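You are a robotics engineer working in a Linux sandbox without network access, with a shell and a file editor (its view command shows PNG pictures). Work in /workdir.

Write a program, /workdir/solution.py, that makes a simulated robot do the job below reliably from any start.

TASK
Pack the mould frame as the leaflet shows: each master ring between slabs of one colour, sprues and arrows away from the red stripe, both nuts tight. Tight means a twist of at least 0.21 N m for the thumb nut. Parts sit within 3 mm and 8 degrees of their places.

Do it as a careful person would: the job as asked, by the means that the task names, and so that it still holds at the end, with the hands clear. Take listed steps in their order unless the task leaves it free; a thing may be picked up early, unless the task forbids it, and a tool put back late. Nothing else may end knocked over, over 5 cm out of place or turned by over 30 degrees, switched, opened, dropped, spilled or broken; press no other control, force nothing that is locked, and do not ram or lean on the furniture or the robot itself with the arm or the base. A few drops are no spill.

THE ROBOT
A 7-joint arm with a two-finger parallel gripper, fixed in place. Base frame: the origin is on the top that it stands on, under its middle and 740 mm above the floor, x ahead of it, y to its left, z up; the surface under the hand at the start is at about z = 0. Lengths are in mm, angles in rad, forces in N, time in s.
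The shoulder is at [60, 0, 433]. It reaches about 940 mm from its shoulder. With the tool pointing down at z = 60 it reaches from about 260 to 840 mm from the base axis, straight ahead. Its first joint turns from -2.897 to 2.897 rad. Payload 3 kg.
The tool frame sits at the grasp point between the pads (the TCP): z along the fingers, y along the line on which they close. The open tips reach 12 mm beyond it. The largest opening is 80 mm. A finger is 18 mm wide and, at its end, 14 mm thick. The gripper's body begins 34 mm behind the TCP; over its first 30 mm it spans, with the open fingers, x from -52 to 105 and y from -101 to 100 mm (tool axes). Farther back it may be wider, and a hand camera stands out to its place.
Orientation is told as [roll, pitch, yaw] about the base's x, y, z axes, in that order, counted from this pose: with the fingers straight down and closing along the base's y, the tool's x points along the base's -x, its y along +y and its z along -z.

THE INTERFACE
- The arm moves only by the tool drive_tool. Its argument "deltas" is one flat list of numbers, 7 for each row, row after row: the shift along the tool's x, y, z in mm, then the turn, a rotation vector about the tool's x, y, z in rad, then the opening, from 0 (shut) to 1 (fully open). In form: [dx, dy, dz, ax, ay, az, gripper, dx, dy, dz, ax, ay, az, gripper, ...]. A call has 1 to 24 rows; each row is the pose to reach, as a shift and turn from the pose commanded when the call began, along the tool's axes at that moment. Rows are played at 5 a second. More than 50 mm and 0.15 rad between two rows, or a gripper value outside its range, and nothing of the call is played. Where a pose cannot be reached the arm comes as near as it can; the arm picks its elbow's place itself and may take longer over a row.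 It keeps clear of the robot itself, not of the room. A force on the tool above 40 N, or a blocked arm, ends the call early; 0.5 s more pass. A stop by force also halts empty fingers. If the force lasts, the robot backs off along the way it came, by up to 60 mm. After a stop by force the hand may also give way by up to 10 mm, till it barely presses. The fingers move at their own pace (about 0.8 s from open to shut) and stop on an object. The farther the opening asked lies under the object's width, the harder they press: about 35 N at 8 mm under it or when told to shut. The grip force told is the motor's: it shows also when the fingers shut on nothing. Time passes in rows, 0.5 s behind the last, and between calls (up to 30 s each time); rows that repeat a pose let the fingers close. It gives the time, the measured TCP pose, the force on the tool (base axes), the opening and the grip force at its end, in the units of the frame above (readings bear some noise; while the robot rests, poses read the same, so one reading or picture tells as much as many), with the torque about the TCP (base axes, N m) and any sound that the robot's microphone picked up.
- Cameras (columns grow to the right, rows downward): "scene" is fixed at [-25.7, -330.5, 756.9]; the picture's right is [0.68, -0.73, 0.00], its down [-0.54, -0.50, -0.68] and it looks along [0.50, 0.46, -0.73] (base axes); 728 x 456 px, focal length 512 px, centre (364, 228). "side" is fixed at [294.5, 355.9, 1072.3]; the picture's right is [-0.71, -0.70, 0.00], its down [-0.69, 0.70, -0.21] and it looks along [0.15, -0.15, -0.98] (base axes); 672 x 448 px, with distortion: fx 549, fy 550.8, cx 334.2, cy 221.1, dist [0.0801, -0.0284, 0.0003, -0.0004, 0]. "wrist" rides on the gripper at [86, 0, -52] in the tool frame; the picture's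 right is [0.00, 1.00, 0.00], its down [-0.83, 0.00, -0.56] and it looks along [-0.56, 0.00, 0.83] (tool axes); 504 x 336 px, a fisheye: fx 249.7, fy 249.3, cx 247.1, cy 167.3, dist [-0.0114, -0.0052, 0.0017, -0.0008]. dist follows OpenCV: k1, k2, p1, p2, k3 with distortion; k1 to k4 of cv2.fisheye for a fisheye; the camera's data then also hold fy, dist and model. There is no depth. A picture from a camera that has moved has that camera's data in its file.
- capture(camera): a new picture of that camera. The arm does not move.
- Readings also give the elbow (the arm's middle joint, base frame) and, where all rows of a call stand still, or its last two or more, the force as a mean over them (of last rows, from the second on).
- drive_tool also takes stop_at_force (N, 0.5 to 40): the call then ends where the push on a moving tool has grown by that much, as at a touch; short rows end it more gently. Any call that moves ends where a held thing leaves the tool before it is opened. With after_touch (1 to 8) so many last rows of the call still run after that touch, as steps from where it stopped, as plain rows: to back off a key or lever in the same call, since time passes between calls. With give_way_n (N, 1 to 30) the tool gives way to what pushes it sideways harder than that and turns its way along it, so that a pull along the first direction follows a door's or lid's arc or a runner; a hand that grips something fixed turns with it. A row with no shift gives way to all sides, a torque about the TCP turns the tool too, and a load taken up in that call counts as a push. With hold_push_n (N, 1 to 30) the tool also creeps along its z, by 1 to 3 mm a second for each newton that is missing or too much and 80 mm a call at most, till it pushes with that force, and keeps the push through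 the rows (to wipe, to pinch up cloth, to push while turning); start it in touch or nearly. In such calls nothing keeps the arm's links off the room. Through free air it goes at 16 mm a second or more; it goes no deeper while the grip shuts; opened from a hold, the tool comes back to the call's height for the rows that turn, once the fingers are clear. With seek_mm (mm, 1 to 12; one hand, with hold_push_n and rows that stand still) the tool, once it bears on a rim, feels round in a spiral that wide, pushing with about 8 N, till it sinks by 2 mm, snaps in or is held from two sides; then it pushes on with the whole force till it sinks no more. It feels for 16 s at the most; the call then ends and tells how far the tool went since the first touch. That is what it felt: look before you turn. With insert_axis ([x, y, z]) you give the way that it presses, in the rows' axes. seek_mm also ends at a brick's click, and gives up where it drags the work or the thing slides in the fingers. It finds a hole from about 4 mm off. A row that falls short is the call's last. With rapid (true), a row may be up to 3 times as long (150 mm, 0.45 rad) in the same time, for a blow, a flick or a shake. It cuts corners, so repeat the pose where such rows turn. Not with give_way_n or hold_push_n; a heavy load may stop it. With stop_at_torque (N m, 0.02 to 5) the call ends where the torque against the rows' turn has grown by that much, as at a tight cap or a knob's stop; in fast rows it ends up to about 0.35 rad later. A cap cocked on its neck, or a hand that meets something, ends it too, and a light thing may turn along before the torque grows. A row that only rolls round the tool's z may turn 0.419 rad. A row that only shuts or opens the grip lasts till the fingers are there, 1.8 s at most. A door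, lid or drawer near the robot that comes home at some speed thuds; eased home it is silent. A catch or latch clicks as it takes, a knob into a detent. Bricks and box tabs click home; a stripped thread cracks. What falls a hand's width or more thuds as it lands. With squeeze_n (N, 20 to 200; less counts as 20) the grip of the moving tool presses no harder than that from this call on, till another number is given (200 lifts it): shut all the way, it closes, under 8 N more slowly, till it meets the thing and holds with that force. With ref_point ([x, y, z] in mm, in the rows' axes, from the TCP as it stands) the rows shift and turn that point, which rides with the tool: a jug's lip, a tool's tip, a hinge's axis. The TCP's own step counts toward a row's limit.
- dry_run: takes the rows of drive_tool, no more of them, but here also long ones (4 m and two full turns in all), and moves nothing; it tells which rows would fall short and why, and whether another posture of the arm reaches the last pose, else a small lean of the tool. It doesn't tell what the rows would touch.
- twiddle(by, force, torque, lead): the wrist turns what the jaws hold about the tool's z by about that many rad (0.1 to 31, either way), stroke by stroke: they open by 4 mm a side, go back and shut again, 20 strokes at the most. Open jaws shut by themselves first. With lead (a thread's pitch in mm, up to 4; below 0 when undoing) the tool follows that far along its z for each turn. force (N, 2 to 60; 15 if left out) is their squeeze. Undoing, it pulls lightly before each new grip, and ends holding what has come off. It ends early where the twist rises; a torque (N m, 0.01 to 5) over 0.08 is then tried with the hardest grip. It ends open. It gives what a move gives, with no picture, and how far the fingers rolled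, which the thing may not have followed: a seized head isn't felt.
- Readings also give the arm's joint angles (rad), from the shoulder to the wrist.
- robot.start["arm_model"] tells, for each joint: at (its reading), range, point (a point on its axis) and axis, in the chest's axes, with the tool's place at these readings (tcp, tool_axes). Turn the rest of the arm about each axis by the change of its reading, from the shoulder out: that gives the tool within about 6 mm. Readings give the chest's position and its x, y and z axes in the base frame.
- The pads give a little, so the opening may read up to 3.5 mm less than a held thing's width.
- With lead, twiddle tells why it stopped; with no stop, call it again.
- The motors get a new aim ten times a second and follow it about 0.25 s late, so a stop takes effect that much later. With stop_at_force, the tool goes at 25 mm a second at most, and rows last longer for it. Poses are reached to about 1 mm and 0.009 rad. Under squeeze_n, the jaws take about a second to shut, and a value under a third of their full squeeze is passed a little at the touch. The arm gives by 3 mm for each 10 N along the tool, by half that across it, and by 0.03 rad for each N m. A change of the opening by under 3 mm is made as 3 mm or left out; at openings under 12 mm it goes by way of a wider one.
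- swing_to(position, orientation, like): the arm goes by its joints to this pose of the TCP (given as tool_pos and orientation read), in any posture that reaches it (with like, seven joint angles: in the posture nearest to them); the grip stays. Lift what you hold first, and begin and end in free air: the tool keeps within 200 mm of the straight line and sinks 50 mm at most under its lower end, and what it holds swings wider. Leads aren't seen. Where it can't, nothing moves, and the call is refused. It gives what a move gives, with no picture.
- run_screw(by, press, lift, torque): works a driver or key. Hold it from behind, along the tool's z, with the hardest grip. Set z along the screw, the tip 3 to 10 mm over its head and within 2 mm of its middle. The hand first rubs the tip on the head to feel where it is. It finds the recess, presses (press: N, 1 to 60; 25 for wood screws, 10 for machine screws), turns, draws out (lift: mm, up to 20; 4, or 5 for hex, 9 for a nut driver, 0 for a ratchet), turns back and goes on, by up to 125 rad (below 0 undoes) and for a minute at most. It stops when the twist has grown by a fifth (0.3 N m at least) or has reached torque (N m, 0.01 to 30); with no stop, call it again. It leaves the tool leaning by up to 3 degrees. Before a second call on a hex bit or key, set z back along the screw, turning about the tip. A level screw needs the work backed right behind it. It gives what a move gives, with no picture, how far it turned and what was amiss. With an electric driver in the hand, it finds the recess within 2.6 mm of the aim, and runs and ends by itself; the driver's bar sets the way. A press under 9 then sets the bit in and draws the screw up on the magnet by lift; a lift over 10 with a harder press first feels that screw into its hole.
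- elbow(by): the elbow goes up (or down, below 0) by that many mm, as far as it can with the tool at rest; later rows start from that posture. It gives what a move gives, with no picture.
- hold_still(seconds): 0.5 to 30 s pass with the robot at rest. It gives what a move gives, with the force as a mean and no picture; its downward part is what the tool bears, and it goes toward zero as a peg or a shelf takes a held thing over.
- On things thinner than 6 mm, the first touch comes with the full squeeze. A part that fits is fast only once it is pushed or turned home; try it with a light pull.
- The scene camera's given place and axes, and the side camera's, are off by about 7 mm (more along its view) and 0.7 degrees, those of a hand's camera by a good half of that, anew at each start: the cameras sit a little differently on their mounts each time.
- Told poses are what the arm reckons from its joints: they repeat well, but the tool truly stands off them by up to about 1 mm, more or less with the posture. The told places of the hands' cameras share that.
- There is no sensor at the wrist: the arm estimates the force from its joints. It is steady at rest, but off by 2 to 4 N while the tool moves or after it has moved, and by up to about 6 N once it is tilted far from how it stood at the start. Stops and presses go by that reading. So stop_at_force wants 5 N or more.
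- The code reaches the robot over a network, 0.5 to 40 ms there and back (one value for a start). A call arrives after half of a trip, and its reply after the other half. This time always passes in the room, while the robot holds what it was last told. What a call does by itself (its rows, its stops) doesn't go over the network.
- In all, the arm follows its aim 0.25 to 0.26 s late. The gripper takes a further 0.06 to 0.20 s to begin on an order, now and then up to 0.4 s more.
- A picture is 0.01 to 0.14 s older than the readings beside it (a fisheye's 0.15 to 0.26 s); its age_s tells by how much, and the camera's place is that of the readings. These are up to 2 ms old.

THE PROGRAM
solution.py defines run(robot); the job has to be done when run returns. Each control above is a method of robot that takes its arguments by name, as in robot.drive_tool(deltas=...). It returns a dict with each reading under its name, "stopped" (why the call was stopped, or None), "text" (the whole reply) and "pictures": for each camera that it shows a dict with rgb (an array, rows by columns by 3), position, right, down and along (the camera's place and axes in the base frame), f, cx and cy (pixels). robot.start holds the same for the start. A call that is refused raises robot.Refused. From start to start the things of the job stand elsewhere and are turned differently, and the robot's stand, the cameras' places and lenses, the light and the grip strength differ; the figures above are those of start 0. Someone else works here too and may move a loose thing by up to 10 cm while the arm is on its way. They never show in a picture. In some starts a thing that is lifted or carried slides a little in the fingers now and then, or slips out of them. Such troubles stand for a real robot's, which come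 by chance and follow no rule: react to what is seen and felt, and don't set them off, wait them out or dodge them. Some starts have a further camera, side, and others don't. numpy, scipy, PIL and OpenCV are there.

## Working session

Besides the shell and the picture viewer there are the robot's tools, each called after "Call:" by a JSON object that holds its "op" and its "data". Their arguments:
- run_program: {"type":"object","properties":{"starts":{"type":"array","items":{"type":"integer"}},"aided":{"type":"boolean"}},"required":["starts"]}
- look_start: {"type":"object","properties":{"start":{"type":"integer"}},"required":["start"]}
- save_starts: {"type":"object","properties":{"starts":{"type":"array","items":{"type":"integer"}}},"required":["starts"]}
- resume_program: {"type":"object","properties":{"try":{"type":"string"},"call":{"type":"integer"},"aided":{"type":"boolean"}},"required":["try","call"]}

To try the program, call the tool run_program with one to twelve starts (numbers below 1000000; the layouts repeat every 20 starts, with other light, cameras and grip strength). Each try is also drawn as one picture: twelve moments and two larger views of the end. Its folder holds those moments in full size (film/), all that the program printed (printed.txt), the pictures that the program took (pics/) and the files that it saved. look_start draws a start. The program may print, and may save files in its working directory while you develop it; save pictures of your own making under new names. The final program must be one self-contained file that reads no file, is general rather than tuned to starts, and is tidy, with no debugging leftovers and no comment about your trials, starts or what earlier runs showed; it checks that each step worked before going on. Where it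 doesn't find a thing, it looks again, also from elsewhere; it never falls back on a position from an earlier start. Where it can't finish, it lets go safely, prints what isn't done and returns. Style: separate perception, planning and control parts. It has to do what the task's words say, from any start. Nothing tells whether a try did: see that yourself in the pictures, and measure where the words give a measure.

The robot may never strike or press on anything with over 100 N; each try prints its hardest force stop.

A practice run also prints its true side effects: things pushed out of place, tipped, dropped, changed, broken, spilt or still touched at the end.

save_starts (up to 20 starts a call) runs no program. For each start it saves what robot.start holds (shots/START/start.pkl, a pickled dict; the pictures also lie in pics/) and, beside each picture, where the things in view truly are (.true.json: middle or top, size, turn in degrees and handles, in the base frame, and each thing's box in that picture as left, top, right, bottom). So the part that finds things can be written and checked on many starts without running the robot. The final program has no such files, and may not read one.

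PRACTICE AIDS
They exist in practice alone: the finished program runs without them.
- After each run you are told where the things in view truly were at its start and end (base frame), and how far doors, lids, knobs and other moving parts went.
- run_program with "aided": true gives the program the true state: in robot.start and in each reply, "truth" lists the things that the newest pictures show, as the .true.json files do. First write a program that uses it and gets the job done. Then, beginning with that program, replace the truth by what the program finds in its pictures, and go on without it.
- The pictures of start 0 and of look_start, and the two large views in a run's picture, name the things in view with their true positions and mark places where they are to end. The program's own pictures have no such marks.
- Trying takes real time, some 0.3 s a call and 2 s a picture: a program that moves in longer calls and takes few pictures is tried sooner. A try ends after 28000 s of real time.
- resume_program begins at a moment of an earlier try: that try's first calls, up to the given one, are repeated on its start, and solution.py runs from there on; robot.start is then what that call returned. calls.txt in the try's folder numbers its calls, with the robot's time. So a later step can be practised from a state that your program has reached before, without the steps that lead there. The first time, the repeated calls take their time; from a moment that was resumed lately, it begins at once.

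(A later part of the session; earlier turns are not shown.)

```bash
cd /workdir && cat src/00_head.py src/10_models.py
```

```text
"""Packs the mould frame: pins, frame, beds, rings, frame, covers, press plate, nuts.

Lengths are in mm and angles in rad. A pose is a 4 x 4 matrix in the robot's base frame.
A part's own frame lies under its middle, z up; its y is the way of its sprue or arrow.
"""
import copy
import itertools

import cv2
import numpy as np
from scipy.spatial.transform import Rotation


# ======================================================================================
# Geometry
# ======================================================================================

def pose(x=0.0, y=0.0, z=0.0, yaw=0.0):
    c, s = np.cos(yaw), np.sin(yaw)
    return np.array([[c, -s, 0, x], [s, c, 0, y], [0, 0, 1, z], [0, 0, 0, 1]], float)


def rigid(axes, origin):
    frame = np.eye(4)
    frame[:3, :3], frame[:3, 3] = axes, origin
    return frame


def poses_of(turns, origins):
    frames = np.tile(np.eye(4), (len(origins), 1, 1))
    frames[:, :3, :3], frames[:, :3, 3] = turns.as_matrix(), origins
    return frames


def motion(step):
    """The pose of six numbers: a shift and a rotation vector."""
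    return rigid(Rotation.from_rotvec(step[3:]).as_matrix(), step[:3])


def step_of(frame):
    return np.r_[frame[:3, 3], Rotation.from_matrix(frame[:3, :3]).as_rotvec()]


def turn(x=0.0, y=0.0, z=0.0):
    return motion([0, 0, 0, x, y, z])


def about(point, change):
    """A turn or other motion, made about a point."""
    return pose(*point) @ change @ pose(*-point)


def inverse(frame):
    return rigid(frame[:3, :3].T, -frame[:3, :3].T @ frame[:3, 3])


def carry(frame, points):
    return np.asarray(points, float) @ frame[:3, :3].T + frame[:3, 3]


def carry_each(frames, points):
    """The points as each of many poses carries them."""
    return points @ frames[:, :3, :3].transpose(0, 2, 1) + frames[:, None, :3, 3]


def raised(frame, by):
    return pose(z=by) @ frame


def at_height(frame, z):
    return raised(frame, z - frame[2, 3])


def yaw_of(frame):
    return np.arctan2(-frame[0, 1], frame[1, 1])


def tilt_of(frame):
    return np.arccos(np.clip(frame[2, 2], -1, 1))


def apart(a, b):
    return np.linalg.norm(a[:2, 3] - b[:2, 3])


def wrap(angle, period=2 * np.pi):
    return (angle + period / 2) % period - period / 2


def unit(vectors):
    return vectors / (np.linalg.norm(vectors, axis=-1, keepdims=True) + 1e-12)


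def grid(radius, cell, z=0.0):
    steps = np.arange(-int(radius / cell), int(radius / cell) + 1) * cell
    x, y = np.meshgrid(steps, steps)
    return np.dstack([x, y, np.full(x.shape, z)])


def box_distance(points, low, high):
    """Signed distance of points from an axis-parallel box."""
    out = np.maximum(np.subtract(low, points), np.subtract(points, high))
    return np.linalg.norm(np.maximum(out, 0), axis=-1) + np.minimum(out.max(axis=-1), 0)


# ======================================================================================
# Shapes of the parts and of the hand
# ======================================================================================
# An edge is a row of six numbers: a point on it and its direction.

def polyline(corners, z, pitch, closed=True):
    corners = [np.array([x, y, z], float) for x, y in corners]
    rows = []
    for a, b in zip(corners, corners[1:] + corners[:closed]):
        count = max(1, int((np.linalg.norm(b - a) - 2) / pitch))
        rows += [np.r_[a + (b - a) * (k + 1) / (count + 1), unit(b - a)] for k in range(count)]
    return np.array(rows)


class Rect:
    def __init__(self, width, depth, x=0.0, y=0.0):
        self.half, self.middle = np.array([width, depth]) / 2, np.array([x, y])
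        self.reach = self.half.max()
        self.corners = self.middle + np.array([[-1, -1], [1, -1], [1, 1], [-1, 1]]) * self.half

    def distance(self, points):
        return box_distance(points[..., :2], self.middle - self.half, self.middle + self.half)

    def rim(self, z, pitch):
        return polyline(self.corners, z, pitch)


class Disc:
    def __init__(self, radius, x=0.0, y=0.0):
        self.radius, self.middle = radius, np.array([x, y])
        self.reach, self.corners = radius, np.zeros((0, 2))

    def distance(self, points):
        return np.linalg.norm(points[..., :2] - self.middle, axis=-1) - self.radius

    def rim(self, z, pitch):
        count = int(2 * np.pi * self.radius / min(pitch, 2.0))
        a = np.arange(count) * 2 * np.pi / count
        out = np.c_[np.cos(a), np.sin(a)]
        return np.c_[self.middle + self.radius * out, 0 * a + z, -out[:, 1], out[:, 0], 0 * a]


class Prism:
    """An upright body with holes through it."""

    def __init__(self, outline, foot, top, colour, holes=()):
        self.outline, self.foot, self.top, self.colour, self.holes = outline, foot, top, colour, holes

    def plan_distance(self, points):
        distance = self.outline.distance(points)
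        for hole in self.holes:
            distance = np.maximum(distance, -hole.distance(points))
        return distance

    def contains(self, points):
        inside = (points[..., 2] > self.foot) & (points[..., 2] < self.top)
        inside[inside] = self.plan_distance(points[inside]) < -0.02
        return inside

    def rims(self, pitch):
        tops = [shape.rim(self.top, pitch) for shape in (self.outline, *self.holes)]
        return np.vstack(tops + [self.outline.rim(self.foot, pitch)[::2]])

    def spots(self, pitch):
        """Points spread over the top face."""
        points = grid(self.outline.reach, pitch, self.top).reshape(-1, 3) + [*self.outline.middle, 0]
        return points[self.plan_distance(points) < -0.3]

    def crown(self):
        """A few points that mark the top."""
        return np.vstack([self.spots(9), np.insert(self.outline.corners, 2, self.top, axis=1)])

    def contours(self, eye):
        if isinstance(self.outline, Rect):
            return np.zeros((0, 6))
        (x, y), radius = self.outline.middle, self.outline.radius
        return Rod((x, y, self.foot), (x, y, self.top), radius, radius, self.colour).contours(eye)


class Rod:
    """A cylinder or cone from point a to point b. `ends` says which end faces show a rim."""

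    def __init__(self, a, b, radius_a, radius_b, colour, ends=()):
        self.a, self.b = np.array(a, float), np.array(b, float)
        self.radii, self.colour, self.ends = (radius_a, radius_b), colour, ends
        self.length, self.axis = np.linalg.norm(self.b - self.a), unit(self.b - self.a)

    def distance(self, points):
        along = (points - self.a) @ self.axis
        across = np.linalg.norm(points - self.a - along[..., None] * self.axis, axis=-1)
        across -= np.interp(along, (0, self.length), self.radii)
        return np.maximum(across, np.abs(along - self.length / 2) - self.length / 2)

    def plan_distance(self, points):
        return self.distance(points * [1, 1, 0] + [0, 0, (self.a[2] + self.b[2]) / 2])

    def contains(self, points):
        return self.distance(points) < -0.1

    def rims(self, pitch):
        axes = Rotation.align_vectors([self.axis], [[0, 0, 1]])[0].as_matrix()
        rims = [Disc(self.radii[end]).rim(end * self.length, pitch) for end in self.ends]
        return np.vstack([np.c_[self.a + r[:, :3] @ axes.T, r[:, 3:] @ axes.T] for r in rims] + [np.zeros((0, 6))])

    def spots(self, pitch):
        return np.linspace(self.a, self.b, int(self.length / pitch) + 2)[1:-1]

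    def crown(self):
        return self.spots(9)

    def contours(self, eye):
        share = np.linspace(0, 1, max(3, int(self.length / 1.5) + 1))[1:-1, None]
        side = unit(np.cross(self.axis, eye - self.a))
        rows = []
        for sign in (-1, 1):
            a, b = self.a + sign * self.radii[0] * side, self.b + sign * self.radii[1] * side
            rows.append(np.c_[a + share * (b - a), np.tile(unit(b - a), (len(share), 1))])
        return np.vstack(rows)


class Model:
    """The shape and colours of a kind of part.

    `level` is the height of its main top face, and `period` the turn after which it looks
    the same (0 for a round part). `marks` are further edges, `paint` coloured patches, `faint`
    bodies that hardly show, and `rests` the tilts about its y, in degrees, at which it can lie.
    """

    def __init__(self, name, bodies, level, period, pitch, marks=(), paint=(), faint=(), rests=(0,)):
        self.name, self.bodies, self.level, self.period = name, bodies, level, period
        self.marks, self.paint, self.rests = marks, paint, np.radians(rests)
        self.rims = np.vstack([body.rims(pitch) for body in bodies] + list(marks))
        sides = [body.contours(eye)[:, :3] for body in (*bodies, *faint) for eye in 300 * np.eye(3)[:2]]
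        self.points = np.vstack([self.rims[:, :3]] + sides + [body.crown() for body in bodies])
        self.low, self.high = self.points.min(axis=0), self.points.max(axis=0)
        self.radius = np.linalg.norm(self.points[:, :2], axis=1).max()
        self.span = np.linalg.norm(self.high - self.low)
        cloud, inside = np.random.default_rng(0).uniform(self.low, self.high, (4000, 3)), {}
        for body in bodies:
            inside[body.colour] = inside.get(body.colour, False) | body.contains(cloud)
        self.fill = {colour: cloud[within][:50] for colour, within in inside.items()}

    def nearest_rest(self, tilt):
        return self.rests[np.abs(self.rests - tilt).argmin()]

    def edges(self, eye):
        return np.vstack([self.rims] + [body.contours(eye) for body in self.bodies])

    def plan_distance(self, points):
        return np.min([body.plan_distance(points) for body in self.bodies], axis=0)

    def hides(self, points, eye):
        """Which points (own frame) the part hides from the eye."""
        reach = np.r_[0.6, 1.2, 2:12:1.5, 12:100:3]
        rays = points[:, None] + reach[:, None] * unit(eye - points)[:, None]
        near = np.all((rays > self.low - 5) & (rays < self.high + 5), axis=-1)
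        near[near] = np.any([body.contains(rays[near]) for body in self.bodies], axis=0)
        return near.any(axis=1)


class Stack:
    """The base plate with what is packed on it, as one model. Its things have poses on the plate."""

    def __init__(self, base):
        self.things = [base]
        self.radius, self.period, self.fill = base.model.radius, base.model.period, base.model.fill

    def edges(self, eye):
        own = [(thing.pose, thing.model.edges(carry(inverse(thing.pose), eye))) for thing in self.things]
        return np.vstack([np.c_[carry(place, rows[:, :3]), rows[:, 3:] @ place[:3, :3].T] for place, rows in own])

    def hides(self, points, eye):
        hidden = np.zeros(len(points), bool)
        for thing in self.things[::-1]:
            back = inverse(thing.pose)
            hidden[~hidden] = thing.model.hides(carry(back, points[~hidden]), carry(back, eye))
        return hidden


COLOURS = ("pink", "orange", "blue")          # as the leaflet has them, along the base plate's x
WINDOWS = (-58.0, 0.0, 58.0)
STUDS = ((-96.0, 0.0), (96.0, 0.0))
BUSHES = ((-96.0, -29.0), (96.0, 29.0))
BASE_TOP, LAYER, PLATE_THICK, STUD_TOP = 14.0, 12.0, 6.0, 56.0
CAVITY_Y = -8.0
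PITCH = 1.25                                  # of the studs' thread


def slab_models(colour):
    body = [Prism(Rect(44.9, 60.8), 2, LAYER, colour)]
    groove = Disc(12.2, 0, CAVITY_Y).rim(LAYER, 2)
    cavity = [groove[(np.abs(groove[:, 0]) > 3) | (groove[:, 1] < CAVITY_Y)], Disc(7.25, 0, CAVITY_Y).rim(LAYER, 2)]
    cavity += [polyline([(3.0 * side, 4), (5.4 * side, 30)], LAYER, 2, closed=False) for side in (-1, 1)]
    half = [(2.85, -19.5), (2.85, 5.8), (11.1, 5.8)]
    arrow = polyline(half + [(0, 23.6)] + [(-x, y) for x, y in half[::-1]], LAYER, 1.5)
    return [Model(f"{colour} {kind}", body, LAYER, 2 * np.pi, 3, marks, rests=(0, 90, 179.9))
            for kind, marks in (("bed", cavity), ("cover", [arrow]))]


def squashed(slab, across, width):
    """A slab as it looks when a grip across it, or else along it, presses it to this width."""
    body = slab.bodies[0]
    size = 2 * body.outline.half
    strain = 1 - (width + 0.15) / size[0 if across else 1]
    scale = 1 + strain * np.array([-1, 0.3] if across else [0.3, -1])
    marks = [rows * [*scale, 1, 1, 1, 1] for rows in slab.marks]
    pressed = Prism(Rect(*size * scale), body.foot, body.top, body.colour)
    return Model(slab.name, [pressed], LAYER, slab.period, 3, marks)


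HOLES = [Disc(4.3, x, y) for x, y in STUDS + BUSHES]
STRIPE = Rect(200, 9, 0, -49.5)
BASE = Model("base plate",
             [Prism(Rect(240, 108), 0, BASE_TOP, "grey")]
             + [Rod((x, y, 37), (x, y, STUD_TOP), 3.7, 3.7, "grey", ends=[1]) for x, y in STUDS],
             BASE_TOP, 2 * np.pi, 5,
             [polyline([(-100, -54), (-100, -45), (100, -45), (100, -54)], BASE_TOP, 3, closed=False)]
             + [Disc(radius, x, y).rim(BASE_TOP, 1.5) for x, y in BUSHES for radius in (3.55, 7.65)],
             paint=[(STRIPE, "red")], faint=[Rod((x, y, BASE_TOP), (x, y, 37), 4, 4, "grey") for x, y in STUDS])
HOLDER = Model("pin holder", [Prism(Rect(100, 40), 0, 12, "grey")], 12, np.pi, 3)
PIN = Model("guide pin", [Rod((0, 0, 3), (0, 0, 35), 3.8, 3.8, "brass"),
                          Rod((0, 0, 35), (0, 0, 38), 3.8, 2.8, "brass", ends=[1]),
                          Rod((0, 0, 0), (0, 0, 3), 2.8, 3.8, "brass", ends=[0])], 38, 0, 1.5, rests=(0, 90))
FRAME = Model("window frame",
              [Prism(Rect(222, 86), 0, LAYER, "grey", HOLES + [Rect(46.2, 62.2, x) for x in WINDOWS])],
              LAYER, np.pi, 5)
PLATE = Model("press plate", [Prism(Rect(222, 86), 0, PLATE_THICK, "grey", HOLES),
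                              Prism(Rect(59, 13), PLATE_THICK, 28, "grey")], PLATE_THICK, np.pi, 4)
RING = Model("master ring", [Prism(Disc(11.1), 0, 9, "grey", [Disc(9.6)]),
                             Rod((0, 11, 4.5), (0, 27, 4.5), 1.8, 1.8, "brass"),
                             Rod((0, 27, 4.5), (0, 36.5, 4.5), 1.8, 4.4, "brass", ends=[1])],
             9, 2 * np.pi, 2, rests=(0, 90))
NUT = Model("thumb nut", [Prism(Disc(8), 0, 6, "brass"), Prism(Disc(14.7), 6, 16, "brass", [Disc(4.6)])],
            16, 0, 2, [Disc(4.6).rim(0, 2)], rests=(0, 42, 90, 179.9))
BEDS, COVERS = zip(*[slab_models(colour) for colour in COLOURS])
SLABS = BEDS + COVERS
LEAFLET, LEAFLET_LEAN = Rect(420, 297, 0, 148.5), turn(x=np.radians(60))   # it stands on its foot edge

TIP = 12.0                                    # how far the pads reach beyond the TCP


def finger_boxes(opening):
    """The fingers as boxes (low corner, high corner) in the tool frame."""
    gap = opening / 2
    right = [((-9, gap, -10), (9, gap + 14, TIP)), ((-10, gap + 6, -18), (10, gap + 21, -7)),
             ((-11, gap + 9, -45), (11, gap + 27, -16))]
    return right + [((low[0], -high[1], low[2]), (high[0], -low[1], high[2])) for low, high in right]


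HAND_BOXES = [((-45, -101, -45), (36, 101, -34)), ((-52, -101, -260), (36, 101, -45)),
              ((36, -25, -56), (98, 25, -48)), ((36, -25, -260), (108, 25, -56))]
STAND = np.vstack([Rect(356, 362, -21, 44).rim(z, 8)[:, :3] for z in (78, 100)])   # the plate under the arm
MAST_BEARING = 2.48                           # of the mast on that plate, seen from the shoulder
```

```bash
cd /workdir && sed -n 1,330p src/20_perception.py
```

```text
# ======================================================================================
# Perception
# ======================================================================================

# Tints as (log R/G, log B/G) counted from the bench's wood.
TINTS = {"wood": (0, 0), "grey": (-0.16, 0.24), "pink": (0.32, 0.47), "orange": (0.2, -0.11),
         "blue": (-0.54, 0.51), "brass": (0.08, -0.4), "red": (0.65, 0.2)}


def wood_tint(tints):
    """The tint of the bench's wood under any colour cast: it is frequent, and so is the grey that goes with it."""
    steps = np.arange(-1.2, 1.21, 0.02)
    counts = cv2.GaussianBlur(np.histogram2d(*tints.T, bins=[steps] * 2)[0], (0, 0), 1.8)
    greys = np.roll(counts, np.round(np.divide(TINTS["grey"], -0.02)).astype(int), (0, 1))
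    wood = steps[list(np.unravel_index((counts * greys).argmax(), counts.shape))] + 0.01
    for width in (0.07, 0.05):
        wood = np.median(tints[np.linalg.norm(tints - wood, axis=1) < width], axis=0)
    return wood


class Mount:
    """Where the hand camera sits on the tool, and how far off the told place it truly is."""

    def __init__(self):
        self.pairs = []
        self.correction = np.eye(4)
        self.on_tool, self.bias = np.eye(4), np.zeros(3)

    def note(self, tool, camera):
        """Takes a told tool pose and camera pose; they differ by the mount and a steady bias."""
        self.pairs.append((tool, camera))
        rows = [np.c_[t[:3, :3], np.eye(3)] for t, _ in self.pairs] + [np.c_[np.zeros((3, 3)), np.diag([0.1, 0.1, 9])]]
        gaps = [c[:3, 3] - t[:3, 3] for t, c in self.pairs] + [np.zeros(3)]
        found = np.linalg.lstsq(np.vstack(rows), np.hstack(gaps), rcond=None)[0]
        axes = Rotation.from_matrix([t[:3, :3].T @ c[:3, :3] for t, c in self.pairs]).mean()
        self.on_tool, self.bias = rigid(axes.as_matrix(), found[:3]), found[3:]


class View:
    """One picture with its camera. A hand camera's view has a mount and the grip's opening."""

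    def __init__(self, picture, mount=None, opening=80.0):
        self.lens, self.mount, self.opening = picture, mount, opening
        axes = Rotation.from_matrix(np.array([picture[k] for k in ("right", "down", "along")]).T)
        self.told = rigid(axes.as_matrix(), picture["position"])
        self.image = cv2.GaussianBlur(np.asarray(picture["rgb"], np.float32), (0, 0), 0.7)
        self.heeded = np.pad(np.ones(np.subtract(self.image.shape[:2], 8), np.float32), 4)
        self._colours = self._slopes = None

    def without(self, pixels, radius):
        """The same view, but blind round these pixels."""
        view = copy.copy(self)
        view.heeded = self.heeded.copy()
        for pixel in np.int32(pixels.round()).tolist():
            cv2.circle(view.heeded, pixel, radius, 0, -1)
        return view

    @property
    def tool(self):
        return pose(*-self.mount.bias) @ self.told @ inverse(self.mount.on_tool)

    @property
    def camera(self):
        return pose(*-self.mount.bias) @ self.told @ self.mount.correction if self.mount else self.told

    def pixels(self, local):
        """Pixels of points given in the camera's frame."""
        lens = self.lens
        x, y, z = local[..., 0], local[..., 1], np.maximum(local[..., 2], 1e-3)
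        k = lens.get("dist", np.zeros(5))
        if lens.get("model") == "fisheye":
            r = np.hypot(x, y) + 1e-9
            a = np.arctan2(r, z)
            scale = a * np.polyval([*k[3::-1], 1], a * a) / r
            x, y = x * scale, y * scale
        else:
            x, y = np.clip(x / z, -9, 9), np.clip(y / z, -9, 9)
            rr = np.minimum(x * x + y * y, 1.5)
            scale = np.polyval([k[4], k[1], k[0], 1], rr)
            x, y = (x * scale + 2 * k[2] * x * y + k[3] * (rr + 2 * x * x),
                    y * scale + 2 * k[3] * x * y + k[2] * (rr + 2 * y * y))
        return np.stack([lens["f"] * x + lens["cx"], lens.get("fy", lens["f"]) * y + lens["cy"]], axis=-1)

    def project(self, points):
        return self.pixels(carry(inverse(self.camera), points))

    def shows(self, points):
        """Which points lie in the picture and not behind the hand."""
        u, v = np.moveaxis(self.project(points).round().astype(int), -1, 0)
        seen = self.heeded[v.clip(0, self.heeded.shape[0] - 1), u.clip(0, self.heeded.shape[1] - 1)] > 0
        if self.mount:
            seen &= np.hypot(u - self.lens["cx"], v - self.lens["cy"]) < 1.07 * self.lens["f"]
            to_tool = inverse(self.tool)
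            eye = (to_tool @ self.camera)[:3, 3]
            rays = carry(to_tool, points) - eye + 1e-9
            for low, high in finger_boxes(self.opening - 1) + [((-30, -101, -90), (24, 101, -35))]:
                a, b = (low - eye) / rays, (high - eye) / rays
                enter, leave = np.minimum(a, b).max(axis=-1), np.maximum(a, b).min(axis=-1)
                seen &= ~((enter < leave) & (enter < 1) & (leave > 0))
        return seen

    @property
    def colours(self):
        """For each colour's name, how surely each pixel has it."""
        if self._colours is None:
            level = np.log(self.image + 4)
            tint = np.dstack([level[..., 0] - level[..., 1], level[..., 2] - level[..., 1]])
            wood = wood_tint(tint[self.image.min(axis=-1) > 10][::7])
            misfit = np.array([np.linalg.norm(tint - wood - t, axis=-1) for t in TINTS.values()], np.float32)
            weight = np.exp((misfit.min(axis=0) - misfit) / 0.04)
            self._colours = dict(zip(TINTS, weight / weight.sum(axis=0)))
        return self._colours

    @property
    def slopes(self):
        """The colour gradient's products xx, xy and yy."""
        if self._slopes is None:
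            gx, gy = (cv2.Sobel(self.image, cv2.CV_32F, *way, scale=1 / 8) for way in ((1, 0), (0, 1)))
            products = np.dstack([(gx * gx).sum(axis=2), (gx * gy).sum(axis=2), (gy * gy).sum(axis=2)])
            self._slopes = cv2.GaussianBlur(products, (0, 0), 0.8)
        return self._slopes


def sample(image, pixels, how=cv2.INTER_LINEAR):
    """The image at a two-dimensional array of pixels."""
    pixels = pixels.astype(np.float32)
    return cv2.remap(image, pixels[..., 0], pixels[..., 1], how)


class Thing:
    """A part at a pose. `support` is the share of its edges that the last picture confirmed."""

    def __init__(self, model, place, support=0.0):
        self.model, self.pose, self.support = model, place, support

    @property
    def points(self):
        return carry(self.pose, self.model.points)

    @property
    def middle(self):
        return carry(self.pose, (self.model.low + self.model.high) / 2)

    @property
    def is_level(self):
        return tilt_of(self.pose) < 0.02

    @property
    def lies_flat(self):
        return self.is_level and self.pose[2, 3] < 1 and self.model is not PIN

    @property
    def has_heading(self):
        return self.model.period > 0 or np.sin(tilt_of(self.pose)) > 0.1

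    def grounded(self):
        """The thing raised or lowered till it touches the bench."""
        foot = self.pose[2, 3] if self.is_level else self.points[:, 2].min()
        return Thing(self.model, raised(self.pose, -foot))

    def tipped(self, tilt):
        """The thing tipped about its middle, on or back the way it leans, to this tilt."""
        axis = unit(np.cross((0, 0, 1), self.pose[:3, 2]))
        return Thing(self.model, about(self.middle, turn(*axis * (tilt - tilt_of(self.pose)))) @ self.pose)

    def resting(self):
        """The thing on the bench, at the nearest tilt at which it can lie."""
        return self.tipped(self.model.nearest_rest(tilt_of(self.pose))).grounded()

    def turned_over(self):
        return Thing(self.model, self.pose @ pose(z=self.model.low[2] + self.model.high[2]) @ turn(y=np.pi))

    def plan_distance(self, points):
        return self.model.plan_distance(carry(inverse(self.pose), points))

    def gap(self, points):
        """How far points lie, seen from above, outside the box round the thing."""
        back = pose(yaw=-yaw_of(self.pose))
        corners = carry(back @ self.pose, list(itertools.product(*zip(self.model.low, self.model.high))))[:, :2]
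        return box_distance(carry(back, points)[..., :2], corners.min(axis=0), corners.max(axis=0))


def in_sight(view, place, rows, screens):
    """Those rows of points or edges, told in the frame `place`, that neither the hand nor the things hide."""
    rows = rows[view.shows(carry(place, rows[:, :3]))]
    for thing in screens:
        if apart(thing.pose, place) < thing.model.radius + np.abs(rows).max(initial=0) + 70:
            back = inverse(thing.pose)
            rows = rows[~thing.model.hides(carry(back @ place, rows[:, :3]), carry(back, view.camera[:3, 3]))]
    return rows


def visible_edges(view, thing, others=()):
    """The thing's edges (own frame) that the view shows, with their pixels and normals there."""
    edges = thing.model.edges(carry(inverse(thing.pose), view.camera[:3, 3]))
    edges = in_sight(view, thing.pose, edges, (thing, *others))
    pixels = view.project(carry(thing.pose, edges[:, :3]))
    along = unit(view.project(carry(thing.pose, edges[:, :3] + 0.2 * edges[:, 3:])) - pixels)
    return edges[:, :3], pixels, along[:, ::-1] * [1, -1]


class Matches:
    """The picture's edges, to a fraction of a pixel, that lie within `reach` of a thing's."""

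    def __init__(self, view, thing, reach, others=()):
        points, pixels, normals = visible_edges(view, thing, others)
        self.view, self.expected = view, len(points)
        offsets, strength = self.search(view, pixels, normals, reach) if len(points) else np.zeros((2, 0))
        found = strength > 3.5
        self.points, self.normals = points[found], normals[found]
        self.pixels = (pixels + offsets[:, None] * normals)[found]
        self.weights = np.minimum(strength[found] / 14, 1)

    @staticmethod
    def search(view, pixels, normals, reach):
        steps = np.arange(-reach - 1, reach + 1.01, 0.5)
        lines = pixels[:, None] + steps[:, None] * normals[:, None]
        along = (normals[:, ::-1] * [1, -1])[:, None]
        profile = np.mean([sample(view.image, lines + k * along, cv2.INTER_CUBIC) for k in (-1.2, 0, 1.2)], axis=0)
        slope = np.linalg.norm(profile[:, 2:] - profile[:, :-2], axis=2)
        peaks = (slope[:, 1:-1] > slope[:, :-2]) & (slope[:, 1:-1] >= slope[:, 2:])
        merit = slope[:, 1:-1] * peaks * np.exp(-(steps[2:-2] / reach) ** 2)
        row, best = np.arange(len(pixels)), merit.argmax(axis=1) + 1
        a, b, c = (slope[row, best + k] for k in (-1, 0, 1))
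        offsets = steps[best + 1] + np.clip(0.25 * (a - c) / np.minimum(a - 2 * b + c, -1e-6), -0.5, 0.5)
        return offsets, b * peaks.any(axis=1)

    def errors(self, in_camera):
        """Pixel errors if the thing has this pose in the camera's frame."""
        return ((self.view.pixels(carry(in_camera, self.points)) - self.pixels) * self.normals).sum(axis=1)

    def confirmed(self, place):
        close = np.abs(self.errors(inverse(self.view.camera) @ place)) < 0.8
        return np.sqrt(self.weights[close]).sum()


def solve(errors, weights, start, spread, scale):
    """Robust least squares. `spread` is each unknown's likely size; 0 holds it fixed."""
    x, free = start.copy(), np.flatnonzero(spread)
    spread = np.asarray(spread, float)[free]
    for _ in range(3):
        now = errors(x)
        slopes = np.array([(errors(x + 1e-4 * np.eye(len(x))[k]) - now) * 1e4 for k in free]).T
        change = np.zeros(len(free))
        for _ in range(4):
            trust = weights / (1 + ((now + slopes @ change) / scale) ** 2) / 0.6 ** 2
            change = -np.linalg.solve(slopes.T @ (trust[:, None] * slopes) + np.diag(spread ** -2),
                                      slopes.T @ (trust * now) + x[free] / spread ** 2)
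        x[free] += change
    return x


LYING, ANYHOW = (20, 20, 0, 0, 0, 0.5), (3, 3, 3, 0.2, 0.2, 0.2)


def refine(views, thing, spread=LYING, others=(), pivot=None):
    """Fits a thing to the pictures' edges. `spread` is told along the axes of the pose `pivot`, else of the bench."""
    pivot = pose(*thing.pose[:3, 3]) if pivot is None else pivot
    before, after = [inverse(view.camera) @ pivot for view in views], inverse(pivot) @ thing.pose
    step, place = np.zeros(6), thing.pose
    spread = np.multiply(spread, [1, 1, 1, 1, 1, thing.has_heading])
    for reach in (3, 2, 1.5):
        sights = [Matches(view, Thing(thing.model, place), reach, others) for view in views]
        weights = np.hstack([matches.weights for matches in sights])
        if len(weights) < 8:
            return Thing(thing.model, thing.pose)
        step = solve(lambda s: np.hstack([m.errors(eye @ motion(s) @ after) for m, eye in zip(sights, before)]),
                     weights, step, spread, reach / 4)
        place = pivot @ motion(step) @ after
    return Thing(thing.model, place, sum(m.confirmed(place) for m in sights) / max(sum(m.expected for m in sights), 20))


def edge_merit(slopes, pixels, normals):
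    """For each row of pixels, how well the picture has edges with these normals there (0 to 1)."""
    (xx, xy, yy), (nx, ny) = np.moveaxis(sample(slopes, pixels), -1, 0), np.moveaxis(normals, -1, 0)
    across = np.maximum(nx * nx * xx + 2 * nx * ny * xy + ny * ny * yy, 0)
    slope = np.maximum(np.sqrt(across) - np.sqrt(np.maximum(xx + yy - across, 0)), 0)
    return (slope / (slope + 8)).mean(axis=1)


def colour_merit(view, colours, in_camera, fill):
    """For each pose in the camera's frame, the share of a part's points that lie on their colour."""
    shares = [sample(colours[colour], view.pixels(carry_each(in_camera, points))).mean(axis=1)
              for colour, points in fill.items() if len(points)]
    return sum(shares) / len(fill)


def best_of(view, thing, places, others=()):
    """Of poses near the thing's, the one whose edges and colours lie best on the picture's."""
    points, _, normals = visible_edges(view, thing, others)
    if len(points) < 8:
        return thing
    local, every = inverse(view.camera) @ np.array(places), len(points) // 130 + 1
    fill = {colour: in_sight(view, thing.pose, spots, others) for colour, spots in thing.model.fill.items()}
    merit = edge_merit(view.slopes, view.pixels(carry_each(local, points[::every])), normals[::every])
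    merit += colour_merit(view, view.colours, local, fill) / 2
    return Thing(thing.model, places[int(merit.argmax())])


def locate(view, thing, within=4.0, turned=0.06, others=(), spread=LYING):
    """Finds a thing that lies near a guessed pose."""
    grain = max(1.6 * np.linalg.norm(view.camera[:3, 3] - thing.pose[:3, 3]) / view.lens["f"], within / 8)
    shifts = np.linspace(-within, within, 2 * int(np.ceil(within / grain)) + 1)
    count = int(np.ceil(turned * thing.model.radius / grain / 1.5)) if thing.has_heading else 0
    yaws = np.linspace(-turned, turned, 2 * count + 1) if count else [0]
    places = [about(thing.pose[:3, 3], pose(x, y, 0, yaw)) @ thing.pose
              for x, y, yaw in itertools.product(shifts, shifts, yaws)]
    return refine([view], best_of(view, thing, places, others), spread, others)


def colour_plan(model, points):
    """For each colour, which points (own frame) have it when the part is seen from above."""
    plan = {}
    for body in model.bodies:
        plan[body.colour] = plan.get(body.colour, False) | (body.plan_distance(points) < 0)
    for shape, colour in model.paint:
        plan[colour] = shape.distance(points) < 0
    return plan


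def guesses(view, model, middle, radius, count, known=(), foot=0.0):
    """Poses round `middle` at which the picture has the part's colours, the best first."""
    cell = float(np.clip(model.radius / 30, 1.2, 3))
    ground = grid(radius + model.radius, cell, foot + model.level) + [*middle[:2], 0]
    pixels, seen = view.project(ground), view.shows(ground)
    patch = grid(model.radius + 10, cell)
    maps = {colour: sample(view.colours[colour], pixels) * seen for colour in colour_plan(model, patch)}
    period = np.pi if model in SLABS else model.period
    yaws = np.arange(0, period, 4 * cell / model.radius) if period else [0.0]
    merit, turns = np.full(seen.shape, -1, np.float32), np.zeros(seen.shape)
```

```bash
cd /workdir && sed -n 331,590p src/20_perception.py
```

```text
    for yaw in yaws:
        points = carry(pose(yaw=-yaw), patch)
        gap = model.plan_distance(points)
        around = (gap > 3) & (gap < 10)
        scores = [cv2.filter2D(maps[colour], -1, (area / area.sum() - around / around.sum()).astype(np.float32),
                               borderType=cv2.BORDER_CONSTANT) for colour, area in colour_plan(model, points).items()]
        score = (np.mean(scores, axis=0) + np.min(scores, axis=0)) / 2
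        turns[score > merit] = yaw
        merit = np.maximum(merit, score)
    for thing in known:
        merit[thing.plan_distance(ground) < 3] = -1
        merit[np.linalg.norm(ground[..., :2] - thing.pose[:2, 3], axis=-1) < 20] = -1
    merit[np.linalg.norm(ground[..., :2] - middle[:2], axis=-1) > radius] = -1
    found = []
    while len(found) < count and merit.max() > 0.2:
        best = np.unravel_index(merit.argmax(), merit.shape)
        found.append(pose(*ground[best][:2], foot, turns[best]))
        merit[np.linalg.norm(ground - ground[best], axis=-1) < 1.7 * model.high[:2].min()] = -1
    return found


def colour_match(view, thing):
    """How well the thing has its colours and differs from what is round it (0 to 1)."""
    model = thing.model
    cell = max(1.0, model.radius / 30)
    plan = grid(model.radius + 10, cell, model.level).reshape(-1, 3)
    gap = model.plan_distance(plan)
    areas = {colour: [plan[shape.distance(plan) < -1]] for shape, colour in model.paint}
    for body in model.bodies:
        areas.setdefault(body.colour, []).append(body.spots(cell))

    def share(colour, points, least):
        points = carry(thing.pose, points)
        seen = view.shows(points)
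        return sample(view.colours[colour], view.project(points[seen])[None]).mean() if seen.mean() > least else 0.0

    around = plan[(gap > 4) & (gap < 10)]
    return np.mean([share(colour, np.vstack(spots), 0.4) - share(colour, around, 0) for colour, spots in areas.items()])


def is_there(view, thing):
    colour, least = colour_match(view, thing), 0.62 if thing.model in SLABS else 0.4
    return colour > 0.25 and thing.support > least and thing.support + colour / 2 > 0.88


def sureness(view, thing):
    """How well a view bears out a thing where it is expected. With small parts the colour counts more."""
    return thing.support + colour_match(view, thing) * (0.3 if thing.model.span < 60 else 0.1)


def alike(things, model):
    return [thing for thing in things if thing.model.bodies is model.bodies]


def look_alikes(model):
    """The models, with their turns, that colours alone don't tell from this one."""
    if model in SLABS:
        return [(slab, yaw) for slab in SLABS if slab.bodies is model.bodies for yaw in (0, np.pi)]
    return [(model, 0)]


def detect(view, model, middle, radius, count=1, known=()):
    """The parts that look like this kind round `middle`, but for known ones; the surest first."""
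    found = []
    for guess in guesses(view, model, middle, radius, count + 2, known):
        fits = [locate(view, Thing(m, guess @ pose(yaw=yaw)), 6, 5 / m.radius) for m, yaw in look_alikes(model)]
        best = max(fits, key=lambda thing: thing.support)
        if is_there(view, best) and all(apart(best.pose, t.pose) > 10 for t in found):
            found.append(best)
    return sorted(found, key=lambda thing: -thing.support)


def find_leaflet(view, base):
    """Points on the leaflet that stands behind the base plate: its rim is paler than the bench beside it."""
    rim = LEAFLET.rim(0, 14)
    rim = rim[rim[:, 1] < 100]
    out = np.cross(rim[:, 3:], (0, 0, 1))
    options = itertools.product(range(-120, 121, 4), range(120, 300, 3), (-0.04, -0.02, 0, 0.02, 0.04))
    places = np.array([base @ pose(x, y, 0, yaw) for x, y, yaw in options])

    def paleness(points):
        return np.log(sample(view.image[..., 2], view.project(carry_each(places, points))) + 4)

    inside = np.maximum(*(paleness(carry(LEAFLET_LEAN, rim[:, :3] - gap * out)) for gap in (3, 6)))
    outside = np.maximum(*(paleness(carry(LEAFLET_LEAN, rim[:, :3]) + gap * out) for gap in (4, 12)))
    contrast = np.clip(inside - outside, -0.2, 0.2).mean(axis=1)
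    if contrast.max() < 0.13:
        return np.zeros((0, 3))
    place = places[contrast > 0.93 * contrast.max()].mean(axis=0)
    log('leaflet', inverse(base) @ place, contrast.max())  # DBG
    card = Prism(LEAFLET, 0, 1, "paper")
    return carry(place @ LEAFLET_LEAN, np.vstack([card.rims(5)[:, :3], card.spots(8)]))


def find_in_hand(view, part, others):
    """Finds a held part that may have slid down between the fingers."""
    firm, sliding = (0.5, 0.5, 0.3, 0.003, 0.006, 0.02), (0.3, 0.5, 2, 0.003, 0.006, 0.02)
    unmoved = refine([view], part, firm, others, pivot=view.tool)
    slid = [refine([view], Thing(part.model, raised(part.pose, -depth)), sliding, others, pivot=view.tool)
            for depth in np.arange(1, min(part.model.high[2], 20), 2.0)]
    best = max(slid, key=lambda thing: thing.support)
    log('inhand', inverse(part.pose) @ unmoved.pose, unmoved.support, inverse(part.pose) @ best.pose, best.support, 'SLID' * int(best.support > unmoved.support + 0.1))  # DBG
    return best if best.support > max(unmoved.support + 0.1, 0.4) else unmoved


class Traces:
    """What several views show of a kind of part, leaving out what known things and the leaflet account for."""

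    def __init__(self, views, model, known, leaflet, chance):
        self.model, self.chance, self.rims = model, chance, chance.permutation(model.rims)[:110]
        self.views, self.colours = [], [self.open_colours(view, known) for view in views]
        for view, colours in zip(views, self.colours):
            view = view.without(view.project(leaflet), 6)
            for share in colours.values():
                share *= view.heeded
            self.views.append(view.without(np.vstack([visible_edges(view, thing, known)[1] for thing in known]), 3))
        self.slopes = [view.slopes * view.heeded[..., None] for view in self.views]

    def open_colours(self, view, known):
        """The part's colours in a view. On known things of these colours they count less, or not at all."""
        colours = {colour: view.colours[colour].copy() for colour in self.model.fill}
        for thing in known:
            hull = cv2.convexHull(np.int32(view.project(thing.points).round()))
            covered = cv2.fillConvexPoly(np.zeros_like(view.heeded), hull, 1) > 0
            for colour in colours.keys() & thing.model.fill.keys():
                colours[colour][covered] = colours[colour][covered].clip(0, 0.7 * (colour != "brass"))
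        return colours

    def proposals(self, last, radius, count):
        """Random poses: some with the part on spots that have its colour in all views, some round its last pose."""
        model, chance, colour = self.model, self.chance, self.model.bodies[-1].colour
        space = np.vstack([grid(radius, 3, z) for z in range(2, 60, 3)]) + [*last[:2, 3], 0]
        shares = [sample(colours[colour], view.project(space)) for view, colours in zip(self.views, self.colours)]
        weights = np.mean(shares, axis=0, dtype=float).ravel() ** 7 + 1e-9
        spots = chance.choice(space.reshape(-1, 3), count, p=weights / weights.sum())
        wobble = 0.2 + 10 / model.span
        askew = Rotation.from_rotvec(chance.normal(size=(count, 3)) * chance.random((count, 1)) * wobble)
        resting = np.c_[chance.choice(model.rests, count), chance.uniform(0, 2 * np.pi, count)]
        turns = askew * Rotation.from_euler("yz", resting)
        spread = poses_of(turns, spots - turns.apply(chance.choice(model.fill[colour], count)))
        shifts = chance.normal(0, 70, (count, 2)) * chance.random((count, 1))
        near = np.c_[last[:2, 3] + shifts, STUD_TOP * chance.random(count) ** 1.5]
        return np.vstack([spread, poses_of(askew * Rotation.from_matrix(last[:3, :3]), near)])

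    def coloured(self, places):
        """For each pose, the share of the part that lies on its colours in the views."""
        return np.mean([colour_merit(view, colours, inverse(view.camera) @ places, self.model.fill)
                        for view, colours in zip(self.views, self.colours)], axis=0)

    def merit(self, places, blur=0.3):
        """For each pose, how well the views bear it out (up to 1)."""
        sunk = np.minimum(carry_each(places, self.rims[:, :3])[..., 2].min(axis=1) + 1, 0) / (90 + 90 * blur)
        weight, edges = len(self.rims) / (len(self.rims) + 50), []
        for view, slopes in zip(self.views, self.slopes):
            local = inverse(view.camera) @ places
            pixels = view.pixels(carry_each(local, self.rims[:, :3]))
            along = unit(view.pixels(carry_each(local, self.rims[:, :3] + self.rims[:, 3:])) - pixels)
            edges.append(edge_merit(cv2.GaussianBlur(slopes, (0, 0), blur), pixels, along[..., ::-1] * [1, -1]))
        return sunk + weight * np.mean(edges, axis=0) + (1 - weight) * self.coloured(places)

    def rank(self, fit):
        """Whether a fitted part can be believed, and how good it is."""
        merit, colour = self.merit(fit.pose[None])[0], self.coloured(fit.pose[None])[0]
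        return fit.support > 0.5 and fit.support / 2 + merit + colour > 1.13, fit.support + 3 * merit

    def climb(self, places):
        """Improves the best poses by ever smaller random steps in ever sharper views. Gives a few that differ."""
        middle, sizes = (self.model.low + self.model.high) / 2, np.geomspace(3 + self.model.span / 18, 0.8, 24)
        merits = self.merit(places, sizes[0] / 3)
        for size, count in zip(sizes, np.geomspace(300, 8, len(sizes)).astype(int)):
            places = self.distinct(places[np.argsort(-merits)], count, max(3, size))
            steps = self.chance.normal(size=(3000 // len(places), len(places), 6))
            steps *= size * self.chance.random(steps.shape) ** 2
            steps[0] = 0
            turns = Rotation.from_rotvec(steps.reshape(-1, 6)[:, 3:] * 3 / self.model.span)
            changes = poses_of(turns, steps.reshape(-1, 6)[:, :3] + middle - turns.apply(middle))
            trials = places @ changes.reshape(len(steps), -1, 4, 4)
            merits = self.merit(trials.reshape(-1, 4, 4), size / 3).reshape(len(steps), -1)
            places, merits = trials[merits.argmax(axis=0), np.arange(len(places))], merits.max(axis=0)
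        return places

    def distinct(self, places, count, by):
        """The first so many of the poses that differ from those before them."""
        marks = carry_each(places, np.array([[0, 0, 0], [0, 0, 20], [0, 20 * (self.model.period > 0), 0]]))
        kept, free = [], np.ones(len(places), bool)
        while free.any() and len(kept) < count:
            kept.append(free.argmax())
            free &= np.abs(marks - marks[kept[-1]]).max(axis=(1, 2)) > by
        return places[kept]


def floors_under(point, known):
    """The heights of the bench and of the level faces of known things at this place."""
    return [0.0] + [thing.pose[2, 3] + body.top for thing in known if thing.is_level for body in thing.model.bodies
                    if isinstance(body, Prism) and body.outline.distance(carry(inverse(thing.pose), point)) < 0]


def settle(views, thing, known):
    """Fits a thing to the views in any pose, but takes one in which it can rest where that fits about as well."""
    best = refine(views, thing, ANYHOW, known)
    resting = best.tipped(best.model.nearest_rest(tilt_of(best.pose)))
    options = [(raised(resting.grounded().pose, floor), 0, 0.75) for floor in floors_under(best.middle, known)]
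    for place, rise, share in options + [(resting.pose, 3, 0.9)]:
        guess = Thing(thing.model, place)
        if np.abs(guess.points - best.points).max() < 3.5:
            fit = refine(views, guess, (3, 3, rise, 0, 0, 0.2), known)
            if fit.support > share * best.support:
                return fit
    return best


def find_stray(views, model, last, hunches, known, leaflet, chance):
    """Finds a part round its last pose or at a hunch, however it lies: also tipped over, on or against other things."""
    traces = Traces(views, model, known, leaflet, chance)
    places = traces.climb(traces.proposals(last, 170, 8000))
    options = [Thing(m, place @ pose(yaw=yaw)) for place in (*places, *hunches) for m, yaw in look_alikes(model)]
    options += [option.turned_over() for option in options]
    fits = [refine(traces.views, option, ANYHOW, known) for option in options
            if tilt_of(option.pose) < max(1.6, model.rests[-1] + 0.03)]
    log('strays', [(_fmt(t.pose), _fmt(t.support), _fmt(m)) for t, m in zip(fits, traces.merit(np.array([t.pose for t in fits])))][::-1][:8])  # DBG
    best = max(fits, key=traces.rank)
    part = settle(views, Thing(model, best.pose) if model in BEDS and tilt_of(best.pose) > 1 else best, known)
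    part.pose = raised(part.pose, max(0, -part.points[:, 2].min()))
    if not model.period:
        part.pose = pose(*part.pose[:3, 3], np.arctan2(part.pose[1, 2], part.pose[0, 2])) @ turn(y=tilt_of(part.pose))
    for view in views: log('stray', part.model.name, part.pose, part.support, best.support, traces.merit(best.pose[None])[0], np.mean([colour_merit(v, c, (inverse(v.camera) @ best.pose)[None], model.fill) for v, c in zip(views, traces.colours)]), pic=(view, [part, Thing(PIN, last)]))  # DBG
    return [part] if traces.rank(best)[0] else []


def calibrate(mount, views, things):
    """Corrects the hand camera's mount and the things' poses so that all views agree."""
    spread = [4, 4, 4, 0.01, 0.01, 0.01] + [20, 20, 0.3, 0, 0, 0.3] * len(things)
    spread += [0.2, 0.2, 0.2, 0, 0, 0] * len(views)
    start, steps = [thing.pose for thing in things], np.zeros(len(spread))
    told = [view.camera @ inverse(mount.correction) for view in views]
    for within in (6, 2):
        sights = []
        for (v, view), (t, thing) in itertools.product(enumerate(views), enumerate(things)):
            seen = locate(view, thing, within, 0.015, spread=(5, 5, 3, 0.01, 0.01, 0.02))
            if seen.support > 0.4:
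                sights.append((v, t, Matches(view, seen, 1.5)))
        if not sights:
            return np.inf

        def errors(x):
            frames = [motion(step) for step in x.reshape(-1, 6)]
            eyes = [inverse(jitter @ camera @ frames[0]) for jitter, camera in zip(frames[1 + len(things):], told)]
            return np.hstack([matches.errors(eyes[v] @ start[t] @ frames[1 + t]) for v, t, matches in sights])

        for scale in (3, 0.4):
            steps = solve(errors, np.hstack([matches.weights for _, _, matches in sights]), steps, spread, scale)
        mount.correction = motion(steps[:6])
        for t, thing in enumerate(things):
            thing.pose = start[t] @ motion(steps[6 + 6 * t:12 + 6 * t])
    return float(np.median(np.abs(errors(steps))))
```

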